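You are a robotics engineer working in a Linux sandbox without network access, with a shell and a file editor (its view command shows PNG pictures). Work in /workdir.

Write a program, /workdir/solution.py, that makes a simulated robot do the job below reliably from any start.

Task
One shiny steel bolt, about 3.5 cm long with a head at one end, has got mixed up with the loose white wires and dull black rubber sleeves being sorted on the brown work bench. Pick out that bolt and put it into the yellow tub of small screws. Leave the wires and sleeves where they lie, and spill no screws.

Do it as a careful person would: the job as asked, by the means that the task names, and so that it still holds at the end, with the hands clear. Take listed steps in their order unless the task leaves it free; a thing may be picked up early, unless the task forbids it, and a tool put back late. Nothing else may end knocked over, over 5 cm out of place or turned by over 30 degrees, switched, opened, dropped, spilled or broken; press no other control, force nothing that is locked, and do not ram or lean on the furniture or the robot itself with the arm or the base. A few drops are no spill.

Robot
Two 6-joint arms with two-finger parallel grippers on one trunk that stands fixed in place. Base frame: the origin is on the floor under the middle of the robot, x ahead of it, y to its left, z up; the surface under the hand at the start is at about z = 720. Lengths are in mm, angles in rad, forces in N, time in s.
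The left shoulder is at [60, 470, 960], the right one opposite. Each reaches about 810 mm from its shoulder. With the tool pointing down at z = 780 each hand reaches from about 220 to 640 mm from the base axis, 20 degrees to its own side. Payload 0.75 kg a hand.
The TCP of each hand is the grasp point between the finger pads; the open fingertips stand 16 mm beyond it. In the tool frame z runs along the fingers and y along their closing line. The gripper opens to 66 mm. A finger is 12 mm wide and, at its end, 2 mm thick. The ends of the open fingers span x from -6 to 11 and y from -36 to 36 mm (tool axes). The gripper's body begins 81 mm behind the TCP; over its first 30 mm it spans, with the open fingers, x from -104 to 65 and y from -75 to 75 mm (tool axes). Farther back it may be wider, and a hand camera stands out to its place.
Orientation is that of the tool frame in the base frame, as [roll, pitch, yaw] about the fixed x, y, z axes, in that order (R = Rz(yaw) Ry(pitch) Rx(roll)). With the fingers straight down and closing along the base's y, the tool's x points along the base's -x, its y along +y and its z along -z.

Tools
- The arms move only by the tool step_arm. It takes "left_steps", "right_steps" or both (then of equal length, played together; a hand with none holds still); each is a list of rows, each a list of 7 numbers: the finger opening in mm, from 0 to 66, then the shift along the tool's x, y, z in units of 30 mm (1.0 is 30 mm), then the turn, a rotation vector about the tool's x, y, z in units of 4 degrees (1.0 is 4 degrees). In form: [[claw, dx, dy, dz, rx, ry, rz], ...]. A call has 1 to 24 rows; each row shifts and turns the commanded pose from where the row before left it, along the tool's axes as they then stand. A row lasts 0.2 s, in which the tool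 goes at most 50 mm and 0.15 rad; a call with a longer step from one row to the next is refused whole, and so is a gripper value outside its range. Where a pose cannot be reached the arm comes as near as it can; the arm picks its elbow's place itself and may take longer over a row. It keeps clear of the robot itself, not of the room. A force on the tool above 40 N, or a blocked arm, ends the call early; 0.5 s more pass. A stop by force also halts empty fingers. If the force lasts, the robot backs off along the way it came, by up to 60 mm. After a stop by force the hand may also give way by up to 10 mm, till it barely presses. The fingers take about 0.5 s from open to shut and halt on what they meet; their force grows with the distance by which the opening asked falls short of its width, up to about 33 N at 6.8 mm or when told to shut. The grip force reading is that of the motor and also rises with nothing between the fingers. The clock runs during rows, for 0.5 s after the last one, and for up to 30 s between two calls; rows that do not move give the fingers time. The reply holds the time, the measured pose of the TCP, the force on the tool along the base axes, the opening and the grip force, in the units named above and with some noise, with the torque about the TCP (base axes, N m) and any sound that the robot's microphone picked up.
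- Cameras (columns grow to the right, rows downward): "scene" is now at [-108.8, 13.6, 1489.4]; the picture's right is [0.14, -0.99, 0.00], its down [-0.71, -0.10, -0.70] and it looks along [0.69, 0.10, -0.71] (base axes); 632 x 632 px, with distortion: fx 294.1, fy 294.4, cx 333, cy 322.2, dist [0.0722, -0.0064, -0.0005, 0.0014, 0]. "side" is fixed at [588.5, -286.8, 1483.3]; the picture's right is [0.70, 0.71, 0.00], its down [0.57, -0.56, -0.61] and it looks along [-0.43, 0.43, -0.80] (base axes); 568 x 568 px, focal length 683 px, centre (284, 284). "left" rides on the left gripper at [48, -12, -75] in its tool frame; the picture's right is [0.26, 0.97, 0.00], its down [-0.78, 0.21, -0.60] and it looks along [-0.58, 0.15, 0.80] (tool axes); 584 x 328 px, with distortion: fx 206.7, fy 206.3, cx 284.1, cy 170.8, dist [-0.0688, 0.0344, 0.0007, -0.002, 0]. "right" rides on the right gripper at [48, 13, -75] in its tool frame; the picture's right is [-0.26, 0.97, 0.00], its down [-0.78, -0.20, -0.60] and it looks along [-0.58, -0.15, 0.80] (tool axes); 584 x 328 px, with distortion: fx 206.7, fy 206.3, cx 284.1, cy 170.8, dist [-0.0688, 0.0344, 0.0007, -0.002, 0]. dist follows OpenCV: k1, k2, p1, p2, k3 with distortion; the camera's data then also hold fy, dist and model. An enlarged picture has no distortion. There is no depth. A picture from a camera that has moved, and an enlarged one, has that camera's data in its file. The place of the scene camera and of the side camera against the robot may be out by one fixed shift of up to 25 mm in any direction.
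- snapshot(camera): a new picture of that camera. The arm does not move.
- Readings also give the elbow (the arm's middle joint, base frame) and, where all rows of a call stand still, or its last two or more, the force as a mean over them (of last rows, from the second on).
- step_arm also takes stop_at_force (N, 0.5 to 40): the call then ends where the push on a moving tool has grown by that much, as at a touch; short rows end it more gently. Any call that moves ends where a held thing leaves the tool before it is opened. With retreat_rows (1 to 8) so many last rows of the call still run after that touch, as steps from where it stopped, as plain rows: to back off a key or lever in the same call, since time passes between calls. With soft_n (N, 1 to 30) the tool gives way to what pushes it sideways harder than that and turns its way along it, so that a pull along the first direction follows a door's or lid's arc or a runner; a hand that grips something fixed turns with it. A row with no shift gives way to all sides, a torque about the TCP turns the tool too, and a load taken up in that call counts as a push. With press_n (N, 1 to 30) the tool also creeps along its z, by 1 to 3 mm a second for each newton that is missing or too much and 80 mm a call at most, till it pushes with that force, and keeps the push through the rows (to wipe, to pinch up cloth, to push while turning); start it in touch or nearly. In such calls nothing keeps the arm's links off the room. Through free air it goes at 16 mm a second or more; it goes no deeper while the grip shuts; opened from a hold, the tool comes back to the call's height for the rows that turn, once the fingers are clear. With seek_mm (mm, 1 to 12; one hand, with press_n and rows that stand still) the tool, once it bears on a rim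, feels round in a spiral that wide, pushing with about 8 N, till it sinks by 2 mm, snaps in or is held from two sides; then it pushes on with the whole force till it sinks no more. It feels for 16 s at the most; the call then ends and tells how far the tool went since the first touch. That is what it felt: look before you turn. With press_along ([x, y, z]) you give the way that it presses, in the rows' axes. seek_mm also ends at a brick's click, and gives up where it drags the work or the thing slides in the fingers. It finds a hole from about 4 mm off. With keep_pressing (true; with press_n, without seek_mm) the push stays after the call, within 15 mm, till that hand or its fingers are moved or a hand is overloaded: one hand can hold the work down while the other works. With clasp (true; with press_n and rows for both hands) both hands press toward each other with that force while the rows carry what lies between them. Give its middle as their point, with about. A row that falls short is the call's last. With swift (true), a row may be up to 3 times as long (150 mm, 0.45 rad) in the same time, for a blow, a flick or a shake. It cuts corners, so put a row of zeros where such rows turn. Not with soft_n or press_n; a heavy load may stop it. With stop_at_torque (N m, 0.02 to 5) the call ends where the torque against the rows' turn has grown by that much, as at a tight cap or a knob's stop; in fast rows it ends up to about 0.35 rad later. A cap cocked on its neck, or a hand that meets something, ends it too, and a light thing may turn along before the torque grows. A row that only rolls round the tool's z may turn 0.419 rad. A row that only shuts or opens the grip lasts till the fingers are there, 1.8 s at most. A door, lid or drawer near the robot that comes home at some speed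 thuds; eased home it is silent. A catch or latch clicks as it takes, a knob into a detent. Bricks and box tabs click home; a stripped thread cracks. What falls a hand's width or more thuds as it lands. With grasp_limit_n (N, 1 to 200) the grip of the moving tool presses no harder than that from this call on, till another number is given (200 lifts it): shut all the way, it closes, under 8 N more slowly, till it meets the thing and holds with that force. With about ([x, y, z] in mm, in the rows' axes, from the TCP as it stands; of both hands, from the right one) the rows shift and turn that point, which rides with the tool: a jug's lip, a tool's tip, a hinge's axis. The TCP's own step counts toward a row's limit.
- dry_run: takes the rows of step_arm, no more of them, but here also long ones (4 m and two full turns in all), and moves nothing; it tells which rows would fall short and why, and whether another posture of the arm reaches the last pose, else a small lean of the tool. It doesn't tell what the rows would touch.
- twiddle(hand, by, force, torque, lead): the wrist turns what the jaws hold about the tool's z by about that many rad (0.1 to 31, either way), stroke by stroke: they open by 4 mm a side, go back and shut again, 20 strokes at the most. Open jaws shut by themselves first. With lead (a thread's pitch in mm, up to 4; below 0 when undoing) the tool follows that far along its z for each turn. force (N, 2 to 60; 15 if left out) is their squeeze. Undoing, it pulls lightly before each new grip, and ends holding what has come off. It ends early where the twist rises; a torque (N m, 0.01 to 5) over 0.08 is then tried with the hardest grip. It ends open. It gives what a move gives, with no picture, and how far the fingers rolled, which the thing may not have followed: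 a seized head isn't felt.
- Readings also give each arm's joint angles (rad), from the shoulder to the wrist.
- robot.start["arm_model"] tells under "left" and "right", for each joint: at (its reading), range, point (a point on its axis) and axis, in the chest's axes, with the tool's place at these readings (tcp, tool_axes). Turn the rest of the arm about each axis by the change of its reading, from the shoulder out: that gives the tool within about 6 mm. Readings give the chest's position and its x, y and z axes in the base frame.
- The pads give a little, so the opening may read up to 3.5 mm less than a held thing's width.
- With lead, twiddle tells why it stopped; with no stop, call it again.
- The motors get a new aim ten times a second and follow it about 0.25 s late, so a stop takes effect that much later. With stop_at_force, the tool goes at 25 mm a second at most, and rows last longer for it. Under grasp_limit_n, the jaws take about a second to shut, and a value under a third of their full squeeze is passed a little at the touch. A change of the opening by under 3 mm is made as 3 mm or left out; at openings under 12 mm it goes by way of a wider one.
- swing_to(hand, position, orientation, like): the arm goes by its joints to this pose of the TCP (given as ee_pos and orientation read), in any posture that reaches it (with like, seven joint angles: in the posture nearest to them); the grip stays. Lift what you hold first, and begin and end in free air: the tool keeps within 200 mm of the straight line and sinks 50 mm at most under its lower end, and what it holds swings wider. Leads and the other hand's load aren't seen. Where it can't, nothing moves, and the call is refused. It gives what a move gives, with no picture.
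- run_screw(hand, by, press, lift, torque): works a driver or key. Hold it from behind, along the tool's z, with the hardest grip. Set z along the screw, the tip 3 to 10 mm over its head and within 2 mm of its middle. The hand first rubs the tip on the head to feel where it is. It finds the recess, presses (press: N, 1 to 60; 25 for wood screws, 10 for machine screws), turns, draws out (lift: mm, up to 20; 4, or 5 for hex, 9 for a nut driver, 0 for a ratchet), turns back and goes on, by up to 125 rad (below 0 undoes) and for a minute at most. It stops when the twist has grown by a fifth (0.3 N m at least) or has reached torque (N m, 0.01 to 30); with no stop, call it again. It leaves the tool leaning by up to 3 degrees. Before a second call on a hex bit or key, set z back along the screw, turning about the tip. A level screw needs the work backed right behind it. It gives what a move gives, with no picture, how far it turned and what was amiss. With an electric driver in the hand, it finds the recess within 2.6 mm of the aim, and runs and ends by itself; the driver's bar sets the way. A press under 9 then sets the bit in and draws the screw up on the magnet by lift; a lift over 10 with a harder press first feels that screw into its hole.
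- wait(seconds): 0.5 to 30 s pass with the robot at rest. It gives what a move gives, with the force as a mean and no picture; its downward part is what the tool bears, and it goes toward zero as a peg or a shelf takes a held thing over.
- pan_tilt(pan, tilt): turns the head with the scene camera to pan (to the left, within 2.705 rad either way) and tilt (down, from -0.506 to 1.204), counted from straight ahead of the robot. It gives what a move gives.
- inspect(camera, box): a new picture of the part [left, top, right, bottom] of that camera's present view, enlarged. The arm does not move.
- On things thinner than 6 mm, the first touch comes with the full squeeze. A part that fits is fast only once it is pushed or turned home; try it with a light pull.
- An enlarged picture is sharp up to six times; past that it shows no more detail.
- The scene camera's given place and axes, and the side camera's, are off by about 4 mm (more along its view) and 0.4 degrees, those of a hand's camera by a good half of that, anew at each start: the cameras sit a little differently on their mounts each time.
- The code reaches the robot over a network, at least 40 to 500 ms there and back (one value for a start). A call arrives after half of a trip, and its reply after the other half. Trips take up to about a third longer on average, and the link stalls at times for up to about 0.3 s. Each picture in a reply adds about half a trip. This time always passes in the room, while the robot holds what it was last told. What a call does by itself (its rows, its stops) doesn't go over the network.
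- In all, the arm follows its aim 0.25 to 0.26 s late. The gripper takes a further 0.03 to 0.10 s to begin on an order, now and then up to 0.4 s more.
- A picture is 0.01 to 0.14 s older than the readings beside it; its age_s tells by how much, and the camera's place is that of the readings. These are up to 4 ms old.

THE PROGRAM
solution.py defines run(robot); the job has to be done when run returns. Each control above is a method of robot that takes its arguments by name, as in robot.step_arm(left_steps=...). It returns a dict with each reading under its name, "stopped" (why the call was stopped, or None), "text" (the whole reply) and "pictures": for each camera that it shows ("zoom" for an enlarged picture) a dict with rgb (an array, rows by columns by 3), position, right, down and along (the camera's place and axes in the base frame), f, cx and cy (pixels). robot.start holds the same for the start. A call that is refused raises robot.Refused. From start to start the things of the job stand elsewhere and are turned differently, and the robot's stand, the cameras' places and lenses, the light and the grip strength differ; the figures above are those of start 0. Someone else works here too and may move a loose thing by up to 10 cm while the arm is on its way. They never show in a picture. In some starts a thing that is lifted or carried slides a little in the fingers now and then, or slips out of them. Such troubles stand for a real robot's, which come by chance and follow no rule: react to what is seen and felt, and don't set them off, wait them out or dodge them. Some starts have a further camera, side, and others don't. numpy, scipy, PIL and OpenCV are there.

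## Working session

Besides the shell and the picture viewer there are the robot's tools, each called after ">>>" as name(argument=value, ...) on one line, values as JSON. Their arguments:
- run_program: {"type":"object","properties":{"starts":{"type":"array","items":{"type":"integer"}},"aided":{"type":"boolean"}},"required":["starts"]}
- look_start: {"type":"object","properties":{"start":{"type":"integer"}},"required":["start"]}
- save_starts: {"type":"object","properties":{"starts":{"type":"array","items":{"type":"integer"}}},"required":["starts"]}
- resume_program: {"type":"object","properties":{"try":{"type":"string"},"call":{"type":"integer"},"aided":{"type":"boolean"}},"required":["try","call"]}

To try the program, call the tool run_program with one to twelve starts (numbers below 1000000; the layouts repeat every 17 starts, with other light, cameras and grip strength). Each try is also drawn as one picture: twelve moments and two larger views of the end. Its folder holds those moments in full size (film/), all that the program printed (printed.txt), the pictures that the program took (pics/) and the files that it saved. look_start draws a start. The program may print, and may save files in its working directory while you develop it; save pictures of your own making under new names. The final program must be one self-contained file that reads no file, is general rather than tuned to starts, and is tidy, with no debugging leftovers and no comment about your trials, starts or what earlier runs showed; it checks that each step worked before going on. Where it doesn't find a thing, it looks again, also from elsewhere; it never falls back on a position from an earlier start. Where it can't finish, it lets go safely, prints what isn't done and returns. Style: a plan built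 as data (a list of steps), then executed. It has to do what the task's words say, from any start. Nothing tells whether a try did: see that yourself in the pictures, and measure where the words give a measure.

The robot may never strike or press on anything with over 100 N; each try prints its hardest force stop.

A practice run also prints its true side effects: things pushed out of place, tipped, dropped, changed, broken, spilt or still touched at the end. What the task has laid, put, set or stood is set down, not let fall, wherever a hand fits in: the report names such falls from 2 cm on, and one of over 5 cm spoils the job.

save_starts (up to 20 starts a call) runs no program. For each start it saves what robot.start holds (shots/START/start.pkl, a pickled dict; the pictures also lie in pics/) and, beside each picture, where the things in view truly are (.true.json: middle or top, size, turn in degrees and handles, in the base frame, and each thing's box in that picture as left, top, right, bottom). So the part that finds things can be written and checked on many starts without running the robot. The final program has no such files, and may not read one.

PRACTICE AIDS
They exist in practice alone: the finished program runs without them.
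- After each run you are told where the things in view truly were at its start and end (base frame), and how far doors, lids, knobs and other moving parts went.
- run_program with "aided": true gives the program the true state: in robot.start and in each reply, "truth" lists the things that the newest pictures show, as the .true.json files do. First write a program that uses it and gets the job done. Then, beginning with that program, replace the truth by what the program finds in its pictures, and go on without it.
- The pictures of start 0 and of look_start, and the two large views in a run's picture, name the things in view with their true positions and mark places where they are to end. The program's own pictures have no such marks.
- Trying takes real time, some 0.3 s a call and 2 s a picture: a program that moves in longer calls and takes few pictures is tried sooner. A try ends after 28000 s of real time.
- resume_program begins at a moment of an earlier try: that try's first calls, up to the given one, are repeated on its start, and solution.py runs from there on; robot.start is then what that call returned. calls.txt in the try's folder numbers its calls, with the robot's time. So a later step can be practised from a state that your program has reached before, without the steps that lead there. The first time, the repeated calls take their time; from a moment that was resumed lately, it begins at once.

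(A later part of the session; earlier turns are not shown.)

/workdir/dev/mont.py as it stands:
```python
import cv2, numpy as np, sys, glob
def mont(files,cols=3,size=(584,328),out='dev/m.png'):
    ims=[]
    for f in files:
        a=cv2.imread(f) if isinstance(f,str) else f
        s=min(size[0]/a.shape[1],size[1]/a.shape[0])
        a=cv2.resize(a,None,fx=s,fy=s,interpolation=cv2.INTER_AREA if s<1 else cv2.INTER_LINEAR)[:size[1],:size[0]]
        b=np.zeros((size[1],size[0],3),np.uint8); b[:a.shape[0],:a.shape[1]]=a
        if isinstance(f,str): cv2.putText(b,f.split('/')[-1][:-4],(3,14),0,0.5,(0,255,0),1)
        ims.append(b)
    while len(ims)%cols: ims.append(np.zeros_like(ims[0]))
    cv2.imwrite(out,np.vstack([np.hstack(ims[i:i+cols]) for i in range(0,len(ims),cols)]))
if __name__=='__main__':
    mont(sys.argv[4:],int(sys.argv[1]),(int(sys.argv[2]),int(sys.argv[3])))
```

>>> run_program(starts=[941290,332555,414088,270830,318924,266157,967425,179187,376677,581579,672564,732099])

```text
start 941290: the program ran to its end; ended at 97 s after 77 calls; force stops 0; side effects: none; picture: runs/020_start941290/film.png
truly, at the start (base frame, mm): long bolt middle [338.0, -163.0, 724.0], turned -1.0 degrees; screw tub middle [382.0, 85.0, 760.0], turned -152.0 degrees; white wire middle [250.0, -100.0, 721.0], turned -90.0 degrees; black sleeve middle [440.0, -120.0, 726.0], turned -40.0 degrees; white wire middle [280.0, -200.0, 721.0], turned -50.0 degrees; black sleeve middle [370.0, -200.0, 726.0], turned -90.0 degrees; black sleeve middle [645.0, 133.0, 726.0], turned -37.0 degrees; black sleeve middle [670.0, 203.0, 726.0], turned 24.0 degrees
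truly, at the end (base frame, mm): long bolt middle [378.0, 83.0, 746.0], turned -149.0 degrees; screw tub middle [382.0, 85.0, 760.0], turned -152.0 degrees; white wire middle [280.0, -200.0, 721.0], turned -50.0 degrees; black sleeve middle [370.0, -200.0, 726.0], turned -90.0 degrees; white wire middle [250.0, -100.0, 721.0], turned -90.0 degrees; black sleeve middle [440.0, -120.0, 726.0], turned -40.0 degrees; mix tray middle [560.0, 550.0, 747.0], turned -86.0 degrees
Done: the bolt is in the yellow tub.

start 332555: the program ran to its end; ended at 110 s after 76 calls; force stops 0; side effects: none; picture: runs/020_start332555/film.png
truly, at the start (base frame, mm): long bolt middle [405.0, -149.0, 724.0], turned 77.0 degrees; screw tub middle [315.0, 142.0, 760.0], turned -23.0 degrees; white wire middle [300.0, -100.0, 721.0], turned -90.0 degrees; white wire middle [330.0, -200.0, 721.0], turned -50.0 degrees; black sleeve middle [420.0, -200.0, 726.0], turned -90.0 degrees; black sleeve middle [490.0, -120.0, 726.0], turned -40.0 degrees
truly, at the end (base frame, mm): long bolt middle [316.0, 147.0, 745.0], turned 150.0 degrees; screw tub middle [315.0, 142.0, 760.0], turned -23.0 degrees; white wire middle [330.0, -200.0, 721.0], turned -50.0 degrees; black sleeve middle [420.0, -200.0, 726.0], turned -90.0 degrees; white wire middle [300.0, -100.0, 721.0], turned -90.0 degrees; black sleeve middle [490.0, -120.0, 726.0], turned -40.0 degrees
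Done: the bolt is in the yellow tub.

start 414088: the program ran to its end; ended at 105 s after 75 calls; force stops 0; side effects: none; picture: runs/020_start414088/film.png
truly, at the start (base frame, mm): long bolt middle [434.0, -112.0, 724.0], turned -23.0 degrees; screw tub middle [324.0, 127.0, 760.0], turned 110.0 degrees; white wire middle [300.0, -50.0, 721.0], turned -90.0 degrees; white wire middle [330.0, -150.0, 721.0], turned -50.0 degrees; black sleeve middle [420.0, -150.0, 726.0], turned -90.0 degrees; black sleeve middle [490.0, -70.0, 726.0], turned -40.0 degrees
truly, at the end (base frame, mm): long bolt middle [327.0, 128.0, 750.0], turned -66.0 degrees; screw tub middle [324.0, 127.0, 760.0], turned 110.0 degrees; white wire middle [330.0, -150.0, 721.0], turned -50.0 degrees; black sleeve middle [420.0, -150.0, 726.0], turned -90.0 degrees; white wire middle [300.0, -50.0, 721.0], turned -90.0 degrees; black sleeve middle [490.0, -70.0, 726.0], turned -40.0 degrees
Done: the bolt is in the yellow tub.

start 270830: the program ran to its end; ended at 69 s after 43 calls; force stops 0; side effects: none; picture: runs/020_start270830/film.png
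truly, at the start (base frame, mm): long bolt middle [364.0, 27.0, 724.0], turned -152.0 degrees; screw tub middle [376.0, 175.0, 760.0], turned 162.0 degrees; white wire middle [300.0, 0.0, 721.0], turned -90.0 degrees; white wire middle [330.0, -100.0, 721.0], turned -50.0 degrees; black sleeve middle [420.0, -100.0, 726.0], turned -90.0 degrees; black sleeve middle [490.0, -20.0, 726.0], turned -40.0 degrees
truly, at the end (base frame, mm): long bolt middle [382.0, 183.0, 748.0], turned 165.0 degrees; screw tub middle [376.0, 175.0, 760.0], turned 162.0 degrees; white wire middle [330.0, -100.0, 721.0], turned -50.0 degrees; black sleeve middle [420.0, -100.0, 726.0], turned -90.0 degrees; white wire middle [300.0, 0.0, 721.0], turned -90.0 degrees
Done: the bolt is in the yellow tub.

start 318924: the program ran to its end; ended at 66 s after 45 calls; force stops 0; side effects: none; picture: runs/020_start318924/film.png
truly, at the start (base frame, mm): long bolt middle [369.0, 4.0, 724.0], turned -152.0 degrees; screw tub middle [306.0, 221.0, 760.0], turned 104.0 degrees; white wire middle [250.0, 0.0, 721.0], turned -90.0 degrees; white wire middle [280.0, -100.0, 721.0], turned -50.0 degrees; black sleeve middle [370.0, -100.0, 726.0], turned -90.0 degrees; black sleeve middle [440.0, -20.0, 726.0], turned -40.0 degrees
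truly, at the end (base frame, mm): long bolt middle [289.0, 208.0, 744.0], turned 105.0 degrees; screw tub middle [306.0, 221.0, 760.0], turned 104.0 degrees; white wire middle [280.0, -100.0, 721.0], turned -50.0 degrees; black sleeve middle [370.0, -100.0, 726.0], turned -90.0 degrees
Done: the bolt is in the yellow tub.

start 266157: the program ran to its end; ended at 108 s after 75 calls; force stops 0; side effects: none; picture: runs/020_start266157/film.png
truly, at the start (base frame, mm): long bolt middle [374.0, -33.0, 724.0], turned 6.0 degrees; screw tub middle [383.0, 152.0, 760.0], turned 60.0 degrees; white wire middle [300.0, -50.0, 721.0], turned -90.0 degrees; white wire middle [330.0, -150.0, 721.0], turned -50.0 degrees; black sleeve middle [420.0, -150.0, 726.0], turned -90.0 degrees; black sleeve middle [490.0, -70.0, 726.0], turned -40.0 degrees
truly, at the end (base frame, mm): long bolt middle [375.0, 153.0, 745.0], turned 71.0 degrees; screw tub middle [383.0, 152.0, 760.0], turned 60.0 degrees; white wire middle [330.0, -150.0, 721.0], turned -50.0 degrees; black sleeve middle [420.0, -150.0, 726.0], turned -90.0 degrees; white wire middle [300.0, -50.0, 721.0], turned -90.0 degrees; black sleeve middle [490.0, -70.0, 726.0], turned -40.0 degrees
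Done: the bolt is in the yellow tub.

start 967425: the program ran to its end; ended at 62 s after 46 calls; force stops 0; side effects: none; picture: runs/020_start967425/film.png
truly, at the start (base frame, mm): long bolt middle [478.0, -29.0, 724.0], turned 119.0 degrees; screw tub middle [540.0, 132.0, 760.0], turned -49.0 degrees; white wire middle [380.0, -150.0, 721.0], turned -50.0 degrees; white wire middle [350.0, -50.0, 721.0], turned -90.0 degrees; black sleeve middle [470.0, -150.0, 726.0], turned -90.0 degrees; black sleeve middle [540.0, -70.0, 726.0], turned -40.0 degrees
truly, at the end (base frame, mm): long bolt middle [535.0, 140.0, 743.0], turned 129.0 degrees; screw tub middle [540.0, 132.0, 760.0], turned -49.0 degrees; white wire middle [380.0, -150.0, 721.0], turned -50.0 degrees; black sleeve middle [470.0, -150.0, 726.0], turned -90.0 degrees; white wire middle [350.0, -50.0, 721.0], turned -90.0 degrees
Done: the bolt is in the yellow tub.

start 179187: the program ran to its end; ended at 53 s after 43 calls; force stops 0; side effects: none; picture: runs/020_start179187/film.png
truly, at the start (base frame, mm): long bolt middle [349.0, -97.0, 724.0], turned 118.0 degrees; screw tub middle [293.0, 72.0, 760.0], turned 96.0 degrees; white wire middle [250.0, -100.0, 721.0], turned -90.0 degrees; white wire middle [280.0, -200.0, 721.0], turned -50.0 degrees; black sleeve middle [370.0, -200.0, 726.0], turned -90.0 degrees; black sleeve middle [440.0, -120.0, 726.0], turned -40.0 degrees; black sleeve middle [645.0, 133.0, 726.0], turned -37.0 degrees; black sleeve middle [670.0, 203.0, 726.0], turned 24.0 degrees
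truly, at the end (base frame, mm): long bolt middle [291.0, 82.0, 749.0], turned 95.0 degrees; screw tub middle [293.0, 72.0, 760.0], turned 96.0 degrees; white wire middle [280.0, -200.0, 721.0], turned -50.0 degrees; black sleeve middle [370.0, -200.0, 726.0], turned -90.0 degrees; white wire middle [250.0, -100.0, 721.0], turned -90.0 degrees; black sleeve middle [440.0, -120.0, 726.0], turned -40.0 degrees; mix tray middle [560.0, 550.0, 747.0], turned -86.0 degrees
Done: the bolt is in the yellow tub.

start 376677: the program ran to its end; ended at 59 s after 45 calls; force stops 0; side effects: none; picture: runs/020_start376677/film.png
truly, at the start (base frame, mm): long bolt middle [465.0, 58.0, 724.0], turned 154.0 degrees; screw tub middle [310.0, 197.0, 760.0], turned -166.0 degrees; white wire middle [300.0, 0.0, 721.0], turned -90.0 degrees; white wire middle [330.0, -100.0, 721.0], turned -50.0 degrees; black sleeve middle [420.0, -100.0, 726.0], turned -90.0 degrees; black sleeve middle [490.0, -20.0, 726.0], turned -40.0 degrees
truly, at the end (base frame, mm): long bolt middle [316.0, 203.0, 743.0], turned -170.0 degrees; screw tub middle [310.0, 197.0, 760.0], turned -166.0 degrees; white wire middle [330.0, -100.0, 721.0], turned -50.0 degrees; black sleeve middle [420.0, -100.0, 726.0], turned -90.0 degrees; white wire middle [300.0, 0.0, 721.0], turned -90.0 degrees
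Done: the bolt is in the yellow tub.

start 581579: the program ran to its end; ended at 92 s after 74 calls; force stops 0; side effects: none; picture: runs/020_start581579/film.png
truly, at the start (base frame, mm): long bolt middle [399.0, -132.0, 724.0], turned -147.0 degrees; screw tub middle [485.0, 118.0, 760.0], turned -158.0 degrees; white wire middle [380.0, -200.0, 721.0], turned -50.0 degrees; black sleeve middle [470.0, -200.0, 726.0], turned -90.0 degrees; white wire middle [350.0, -100.0, 721.0], turned -90.0 degrees; black sleeve middle [540.0, -120.0, 726.0], turned -40.0 degrees; black sleeve middle [745.0, 133.0, 726.0], turned -37.0 degrees
truly, at the end (base frame, mm): long bolt middle [483.0, 118.0, 745.0], turned 20.0 degrees; screw tub middle [485.0, 118.0, 760.0], turned -158.0 degrees; white wire middle [380.0, -200.0, 721.0], turned -50.0 degrees; black sleeve middle [470.0, -200.0, 726.0], turned -90.0 degrees; white wire middle [350.0, -100.0, 721.0], turned -90.0 degrees; black sleeve middle [540.0, -120.0, 726.0], turned -40.0 degrees
Done: the bolt is in the yellow tub.

start 672564: the program ran to its end; ended at 59 s after 47 calls; force stops 0; side effects: none; picture: runs/020_start672564/film.png
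truly, at the start (base frame, mm): long bolt middle [513.0, 49.0, 724.0], turned -96.0 degrees; screw tub middle [502.0, 203.0, 760.0], turned -103.0 degrees; white wire middle [380.0, -100.0, 721.0], turned -50.0 degrees; white wire middle [350.0, 0.0, 721.0], turned -90.0 degrees; black sleeve middle [470.0, -100.0, 726.0], turned -90.0 degrees; black sleeve middle [540.0, -20.0, 726.0], turned -40.0 degrees
truly, at the end (base frame, mm): long bolt middle [498.0, 206.0, 745.0], turned -98.0 degrees; screw tub middle [502.0, 203.0, 760.0], turned -103.0 degrees; white wire middle [380.0, -100.0, 721.0], turned -50.0 degrees; black sleeve middle [470.0, -100.0, 726.0], turned -90.0 degrees; white wire middle [350.0, 0.0, 721.0], turned -90.0 degrees
Done: the bolt is in the yellow tub.

start 732099: the program ran to its end; ended at 70 s after 47 calls; force stops 0; side effects: none; picture: runs/020_start732099/film.png
truly, at the start (base frame, mm): long bolt middle [367.0, -39.0, 724.0], turned -99.0 degrees; screw tub middle [393.0, 139.0, 760.0], turned -23.0 degrees; white wire middle [300.0, 0.0, 721.0], turned -90.0 degrees; white wire middle [330.0, -100.0, 721.0], turned -50.0 degrees; black sleeve middle [420.0, -100.0, 726.0], turned -90.0 degrees; black sleeve middle [490.0, -20.0, 726.0], turned -40.0 degrees
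truly, at the end (base frame, mm): long bolt middle [390.0, 140.0, 745.0], turned -28.0 degrees; screw tub middle [393.0, 139.0, 760.0], turned -23.0 degrees; white wire middle [330.0, -100.0, 721.0], turned -50.0 degrees; black sleeve middle [420.0, -100.0, 726.0], turned -90.0 degrees; white wire middle [300.0, 0.0, 721.0], turned -90.0 degrees
Done: the bolt is in the yellow tub.
```

>>> run_program(starts=[315957,213074,670324,753625,787575,608742,53715,362892,82586,981759,604884,243374])

```text
start 315957: the program ran to its end; ended at 61 s after 47 calls; force stops 0; side effects: none; picture: runs/021_start315957/film.png
truly, at the start (base frame, mm): long bolt middle [451.0, 8.0, 724.0], turned -138.0 degrees; screw tub middle [327.0, 139.0, 760.0], turned -100.0 degrees; white wire middle [300.0, -50.0, 721.0], turned -90.0 degrees; white wire middle [330.0, -150.0, 721.0], turned -50.0 degrees; black sleeve middle [420.0, -150.0, 726.0], turned -90.0 degrees; black sleeve middle [490.0, -70.0, 726.0], turned -40.0 degrees
truly, at the end (base frame, mm): long bolt middle [331.0, 141.0, 748.0], turned -99.0 degrees; screw tub middle [327.0, 139.0, 760.0], turned -100.0 degrees; white wire middle [330.0, -150.0, 721.0], turned -50.0 degrees; black sleeve middle [420.0, -150.0, 726.0], turned -90.0 degrees; white wire middle [300.0, -50.0, 721.0], turned -90.0 degrees; black sleeve middle [490.0, -70.0, 726.0], turned -40.0 degrees
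Done: the bolt is in the yellow tub.

start 213074: the program ran to its end; ended at 105 s after 74 calls; force stops 0; side effects: none; picture: runs/021_start213074/film.png
truly, at the start (base frame, mm): long bolt middle [387.0, -98.0, 724.0], turned 74.0 degrees; screw tub middle [353.0, 123.0, 760.0], turned 92.0 degrees; white wire middle [300.0, -50.0, 721.0], turned -90.0 degrees; white wire middle [330.0, -150.0, 721.0], turned -50.0 degrees; black sleeve middle [420.0, -150.0, 726.0], turned -90.0 degrees; black sleeve middle [490.0, -70.0, 726.0], turned -40.0 degrees
truly, at the end (base frame, mm): long bolt middle [348.0, 122.0, 745.0], turned 92.0 degrees; screw tub middle [353.0, 123.0, 760.0], turned 92.0 degrees; white wire middle [330.0, -150.0, 721.0], turned -50.0 degrees; black sleeve middle [420.0, -150.0, 726.0], turned -90.0 degrees; white wire middle [300.0, -50.0, 721.0], turned -90.0 degrees; black sleeve middle [490.0, -70.0, 726.0], turned -40.0 degrees
Done: the bolt is in the yellow tub.

start 670324: the program ran to its end; ended at 65 s after 46 calls; force stops 0; side effects: none; picture: runs/021_start670324/film.png
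truly, at the start (base frame, mm): long bolt middle [385.0, -19.0, 724.0], turned 20.0 degrees; screw tub middle [304.0, 129.0, 760.0], turned 128.0 degrees; white wire middle [250.0, 0.0, 721.0], turned -90.0 degrees; white wire middle [280.0, -100.0, 721.0], turned -50.0 degrees; black sleeve middle [370.0, -100.0, 726.0], turned -90.0 degrees; black sleeve middle [440.0, -20.0, 726.0], turned -40.0 degrees
truly, at the end (base frame, mm): long bolt middle [301.0, 124.0, 745.0], turned -53.0 degrees; screw tub middle [304.0, 129.0, 760.0], turned 128.0 degrees; white wire middle [280.0, -100.0, 721.0], turned -50.0 degrees; black sleeve middle [370.0, -100.0, 726.0], turned -90.0 degrees; white wire middle [250.0, 0.0, 721.0], turned -90.0 degrees
Done: the bolt is in the yellow tub.

start 753625: the program ran to its end; ended at 62 s after 44 calls; force stops 0; side effects: none; picture: runs/021_start753625/film.png
truly, at the start (base frame, mm): long bolt middle [420.0, -56.0, 724.0], turned -65.0 degrees; screw tub middle [386.0, 117.0, 760.0], turned -74.0 degrees; white wire middle [330.0, -100.0, 721.0], turned -50.0 degrees; white wire middle [300.0, 0.0, 721.0], turned -90.0 degrees; black sleeve middle [420.0, -100.0, 726.0], turned -90.0 degrees; black sleeve middle [490.0, -20.0, 726.0], turned -40.0 degrees; black sleeve middle [695.0, 233.0, 726.0], turned -37.0 degrees
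truly, at the end (base frame, mm): long bolt middle [380.0, 121.0, 748.0], turned -68.0 degrees; screw tub middle [386.0, 117.0, 760.0], turned -74.0 degrees; white wire middle [330.0, -100.0, 721.0], turned -50.0 degrees; black sleeve middle [420.0, -100.0, 726.0], turned -90.0 degrees; white wire middle [300.0, 0.0, 721.0], turned -90.0 degrees
Done: the bolt is in the yellow tub.

start 787575: the program ran to its end; ended at 116 s after 74 calls; force stops 0; side effects: none; picture: runs/021_start787575/film.png
truly, at the start (base frame, mm): long bolt middle [392.0, -101.0, 724.0], turned -113.0 degrees; screw tub middle [330.0, 180.0, 760.0], turned -155.0 degrees; white wire middle [300.0, -100.0, 721.0], turned -90.0 degrees; white wire middle [330.0, -200.0, 721.0], turned -50.0 degrees; black sleeve middle [420.0, -200.0, 726.0], turned -90.0 degrees; black sleeve middle [490.0, -120.0, 726.0], turned -40.0 degrees
truly, at the end (base frame, mm): long bolt middle [329.0, 177.0, 747.0], turned 24.0 degrees; screw tub middle [330.0, 180.0, 760.0], turned -155.0 degrees; white wire middle [330.0, -200.0, 721.0], turned -50.0 degrees; black sleeve middle [420.0, -200.0, 726.0], turned -90.0 degrees; white wire middle [300.0, -100.0, 721.0], turned -90.0 degrees; black sleeve middle [490.0, -120.0, 726.0], turned -40.0 degrees
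Done: the bolt is in the yellow tub.

start 608742: the program ran to its end; ended at 93 s after 76 calls; force stops 0; side effects: none; picture: runs/021_start608742/film.png
truly, at the start (base frame, mm): long bolt middle [478.0, -29.0, 724.0], turned 119.0 degrees; screw tub middle [540.0, 132.0, 760.0], turned -48.0 degrees; white wire middle [350.0, -50.0, 721.0], turned -90.0 degrees; white wire middle [380.0, -150.0, 721.0], turned -50.0 degrees; black sleeve middle [470.0, -150.0, 726.0], turned -90.0 degrees; black sleeve middle [540.0, -70.0, 726.0], turned -40.0 degrees
truly, at the end (base frame, mm): long bolt middle [541.0, 135.0, 746.0], turned 128.0 degrees; screw tub middle [540.0, 132.0, 760.0], turned -49.0 degrees; white wire middle [380.0, -150.0, 721.0], turned -50.0 degrees; black sleeve middle [470.0, -150.0, 726.0], turned -90.0 degrees; white wire middle [350.0, -50.0, 721.0], turned -90.0 degrees
Done: the bolt is in the yellow tub.

start 53715: the program ran to its end; ended at 63 s after 47 calls; force stops 0; side effects: none; picture: runs/021_start53715/film.png
truly, at the start (base frame, mm): long bolt middle [451.0, 8.0, 724.0], turned -138.0 degrees; screw tub middle [327.0, 139.0, 760.0], turned -100.0 degrees; white wire middle [330.0, -150.0, 721.0], turned -50.0 degrees; white wire middle [300.0, -50.0, 721.0], turned -90.0 degrees; black sleeve middle [420.0, -150.0, 726.0], turned -90.0 degrees; black sleeve middle [490.0, -70.0, 726.0], turned -40.0 degrees
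truly, at the end (base frame, mm): long bolt middle [333.0, 139.0, 746.0], turned -103.0 degrees; screw tub middle [327.0, 139.0, 760.0], turned -100.0 degrees; white wire middle [330.0, -150.0, 721.0], turned -50.0 degrees; black sleeve middle [420.0, -150.0, 726.0], turned -90.0 degrees; white wire middle [300.0, -50.0, 721.0], turned -90.0 degrees; black sleeve middle [490.0, -70.0, 726.0], turned -40.0 degrees
Done: the bolt is in the yellow tub.

start 362892: the program ran to its end; ended at 57 s after 50 calls; force stops 0; side effects: none; picture: runs/021_start362892/film.png
truly, at the start (base frame, mm): long bolt middle [513.0, 49.0, 724.0], turned -96.0 degrees; screw tub middle [502.0, 203.0, 760.0], turned -103.0 degrees; white wire middle [350.0, 0.0, 721.0], turned -90.0 degrees; white wire middle [380.0, -100.0, 721.0], turned -50.0 degrees; black sleeve middle [470.0, -100.0, 726.0], turned -90.0 degrees; black sleeve middle [540.0, -20.0, 726.0], turned -40.0 degrees
truly, at the end (base frame, mm): long bolt middle [498.0, 208.0, 747.0], turned -100.0 degrees; screw tub middle [502.0, 203.0, 760.0], turned -103.0 degrees; white wire middle [380.0, -100.0, 721.0], turned -50.0 degrees; black sleeve middle [470.0, -100.0, 726.0], turned -90.0 degrees; white wire middle [350.0, 0.0, 721.0], turned -90.0 degrees
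Done: the bolt is in the yellow tub.

start 82586: the program ran to its end; ended at 98 s after 74 calls; force stops 0; side effects: none; picture: runs/021_start82586/film.png
truly, at the start (base frame, mm): long bolt middle [338.0, -163.0, 724.0], turned -1.0 degrees; screw tub middle [382.0, 85.0, 760.0], turned -152.0 degrees; white wire middle [250.0, -100.0, 721.0], turned -90.0 degrees; white wire middle [280.0, -200.0, 721.0], turned -50.0 degrees; black sleeve middle [440.0, -120.0, 726.0], turned -40.0 degrees; black sleeve middle [370.0, -200.0, 726.0], turned -90.0 degrees; black sleeve middle [645.0, 133.0, 726.0], turned -37.0 degrees
truly, at the end (base frame, mm): long bolt middle [381.0, 90.0, 745.0], turned -152.0 degrees; screw tub middle [382.0, 85.0, 760.0], turned -152.0 degrees; white wire middle [280.0, -200.0, 721.0], turned -50.0 degrees; black sleeve middle [370.0, -200.0, 726.0], turned -90.0 degrees; white wire middle [250.0, -100.0, 721.0], turned -90.0 degrees; black sleeve middle [440.0, -120.0, 726.0], turned -40.0 degrees; mix tray middle [560.0, 550.0, 747.0], turned -86.0 degrees
Done: the bolt is in the yellow tub.

start 981759: the program ran to its end; ended at 110 s after 73 calls; force stops 0; side effects: none; picture: runs/021_start981759/film.png
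truly, at the start (base frame, mm): long bolt middle [399.0, -132.0, 724.0], turned -147.0 degrees; screw tub middle [485.0, 118.0, 760.0], turned -158.0 degrees; white wire middle [350.0, -100.0, 721.0], turned -90.0 degrees; white wire middle [380.0, -200.0, 721.0], turned -50.0 degrees; black sleeve middle [470.0, -200.0, 726.0], turned -90.0 degrees; black sleeve middle [540.0, -120.0, 726.0], turned -40.0 degrees
truly, at the end (base frame, mm): long bolt middle [480.0, 112.0, 749.0], turned 21.0 degrees; screw tub middle [485.0, 118.0, 760.0], turned -158.0 degrees; white wire middle [380.0, -200.0, 721.0], turned -50.0 degrees; black sleeve middle [470.0, -200.0, 726.0], turned -90.0 degrees; white wire middle [350.0, -100.0, 721.0], turned -90.0 degrees; black sleeve middle [540.0, -120.0, 726.0], turned -40.0 degrees
Done: the bolt is in the yellow tub.

start 604884: the program ran to its end; ended at 64 s after 44 calls; force stops 0; side effects: none; picture: runs/021_start604884/film.png
truly, at the start (base frame, mm): long bolt middle [349.0, -97.0, 724.0], turned 118.0 degrees; screw tub middle [293.0, 72.0, 760.0], turned 96.0 degrees; black sleeve middle [370.0, -200.0, 726.0], turned -90.0 degrees; white wire middle [280.0, -200.0, 721.0], turned -50.0 degrees; white wire middle [250.0, -100.0, 721.0], turned -90.0 degrees; black sleeve middle [440.0, -120.0, 726.0], turned -40.0 degrees; black sleeve middle [645.0, 133.0, 726.0], turned -37.0 degrees
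truly, at the end (base frame, mm): long bolt middle [292.0, 67.0, 749.0], turned 93.0 degrees; screw tub middle [293.0, 72.0, 760.0], turned 96.0 degrees; white wire middle [280.0, -200.0, 721.0], turned -50.0 degrees; black sleeve middle [370.0, -200.0, 726.0], turned -90.0 degrees; white wire middle [250.0, -100.0, 721.0], turned -90.0 degrees; black sleeve middle [440.0, -120.0, 726.0], turned -40.0 degrees; mix tray middle [560.0, 550.0, 747.0], turned -86.0 degrees
Done: the bolt is in the yellow tub.

start 243374: the program ran to its end; ended at 105 s after 75 calls; force stops 0; side effects: none; picture: runs/021_start243374/film.png
truly, at the start (base frame, mm): long bolt middle [434.0, -112.0, 724.0], turned -22.0 degrees; screw tub middle [324.0, 127.0, 760.0], turned 110.0 degrees; white wire middle [300.0, -50.0, 721.0], turned -90.0 degrees; white wire middle [330.0, -150.0, 721.0], turned -50.0 degrees; black sleeve middle [420.0, -150.0, 726.0], turned -90.0 degrees; black sleeve middle [490.0, -70.0, 726.0], turned -40.0 degrees
truly, at the end (base frame, mm): long bolt middle [323.0, 137.0, 750.0], turned -69.0 degrees; screw tub middle [324.0, 127.0, 760.0], turned 110.0 degrees; white wire middle [330.0, -150.0, 721.0], turned -50.0 degrees; black sleeve middle [420.0, -150.0, 726.0], turned -90.0 degrees; white wire middle [300.0, -50.0, 721.0], turned -90.0 degrees; black sleeve middle [490.0, -70.0, 726.0], turned -40.0 degrees
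Done: the bolt is in the yellow tub.
```

View /workdir/runs/020_start941290/film.png

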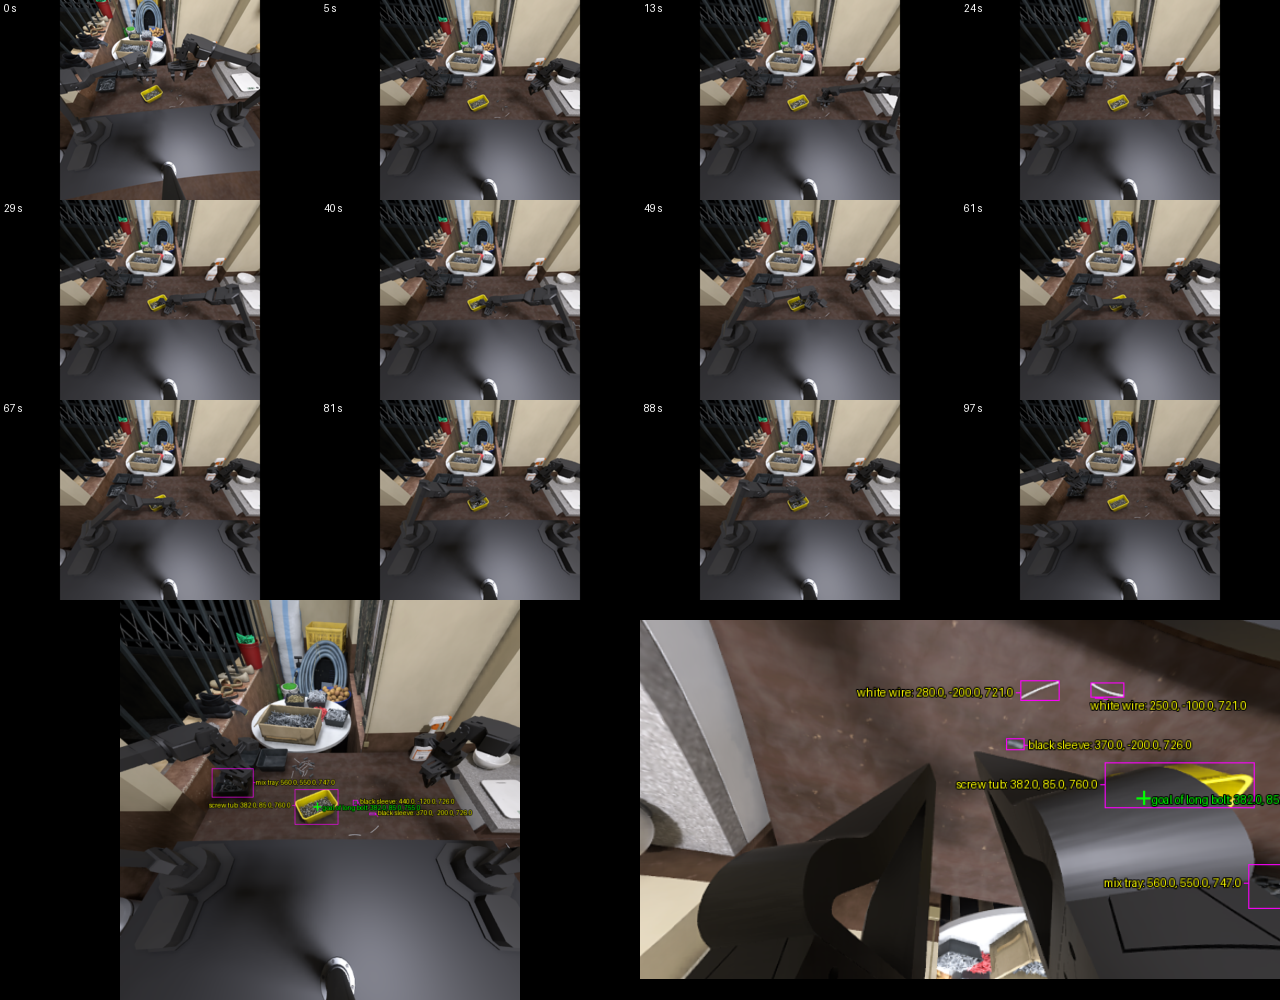

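```bash
cd /workdir; md5sum solution.py; cat runs/02[01]_*/printed.txt | sort | uniq -c; python3 - <<'EOF'
import glob,sys
sys.path.insert(0,'dev')
from mont import mont
fs=[]
for d in sorted(glob.glob('runs/021_*'))[:6]:
    p=[f for f in sorted(glob.glob(d+'/pics/*.png')) if f.endswith(('left.png','right.png'))]
    fs.append(p[-1])
mont(fs,3,(440,250))
EOF
```

```text
a96d11a01880cceda8708dfa5610648f  solution.py
     24 Done: the bolt is in the yellow tub.
```

View /workdir/dev/m.png

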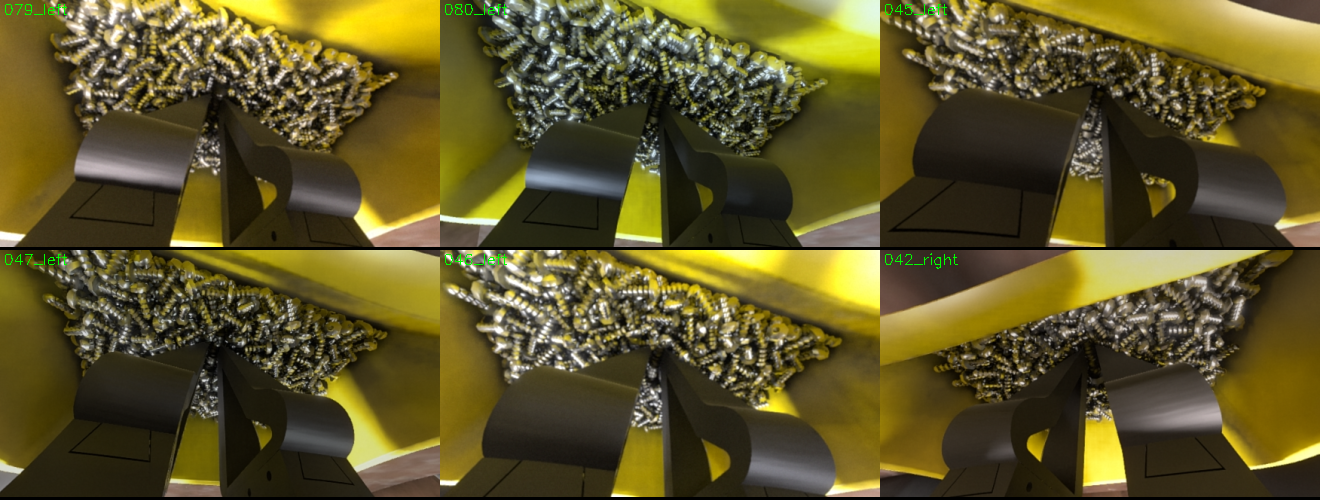

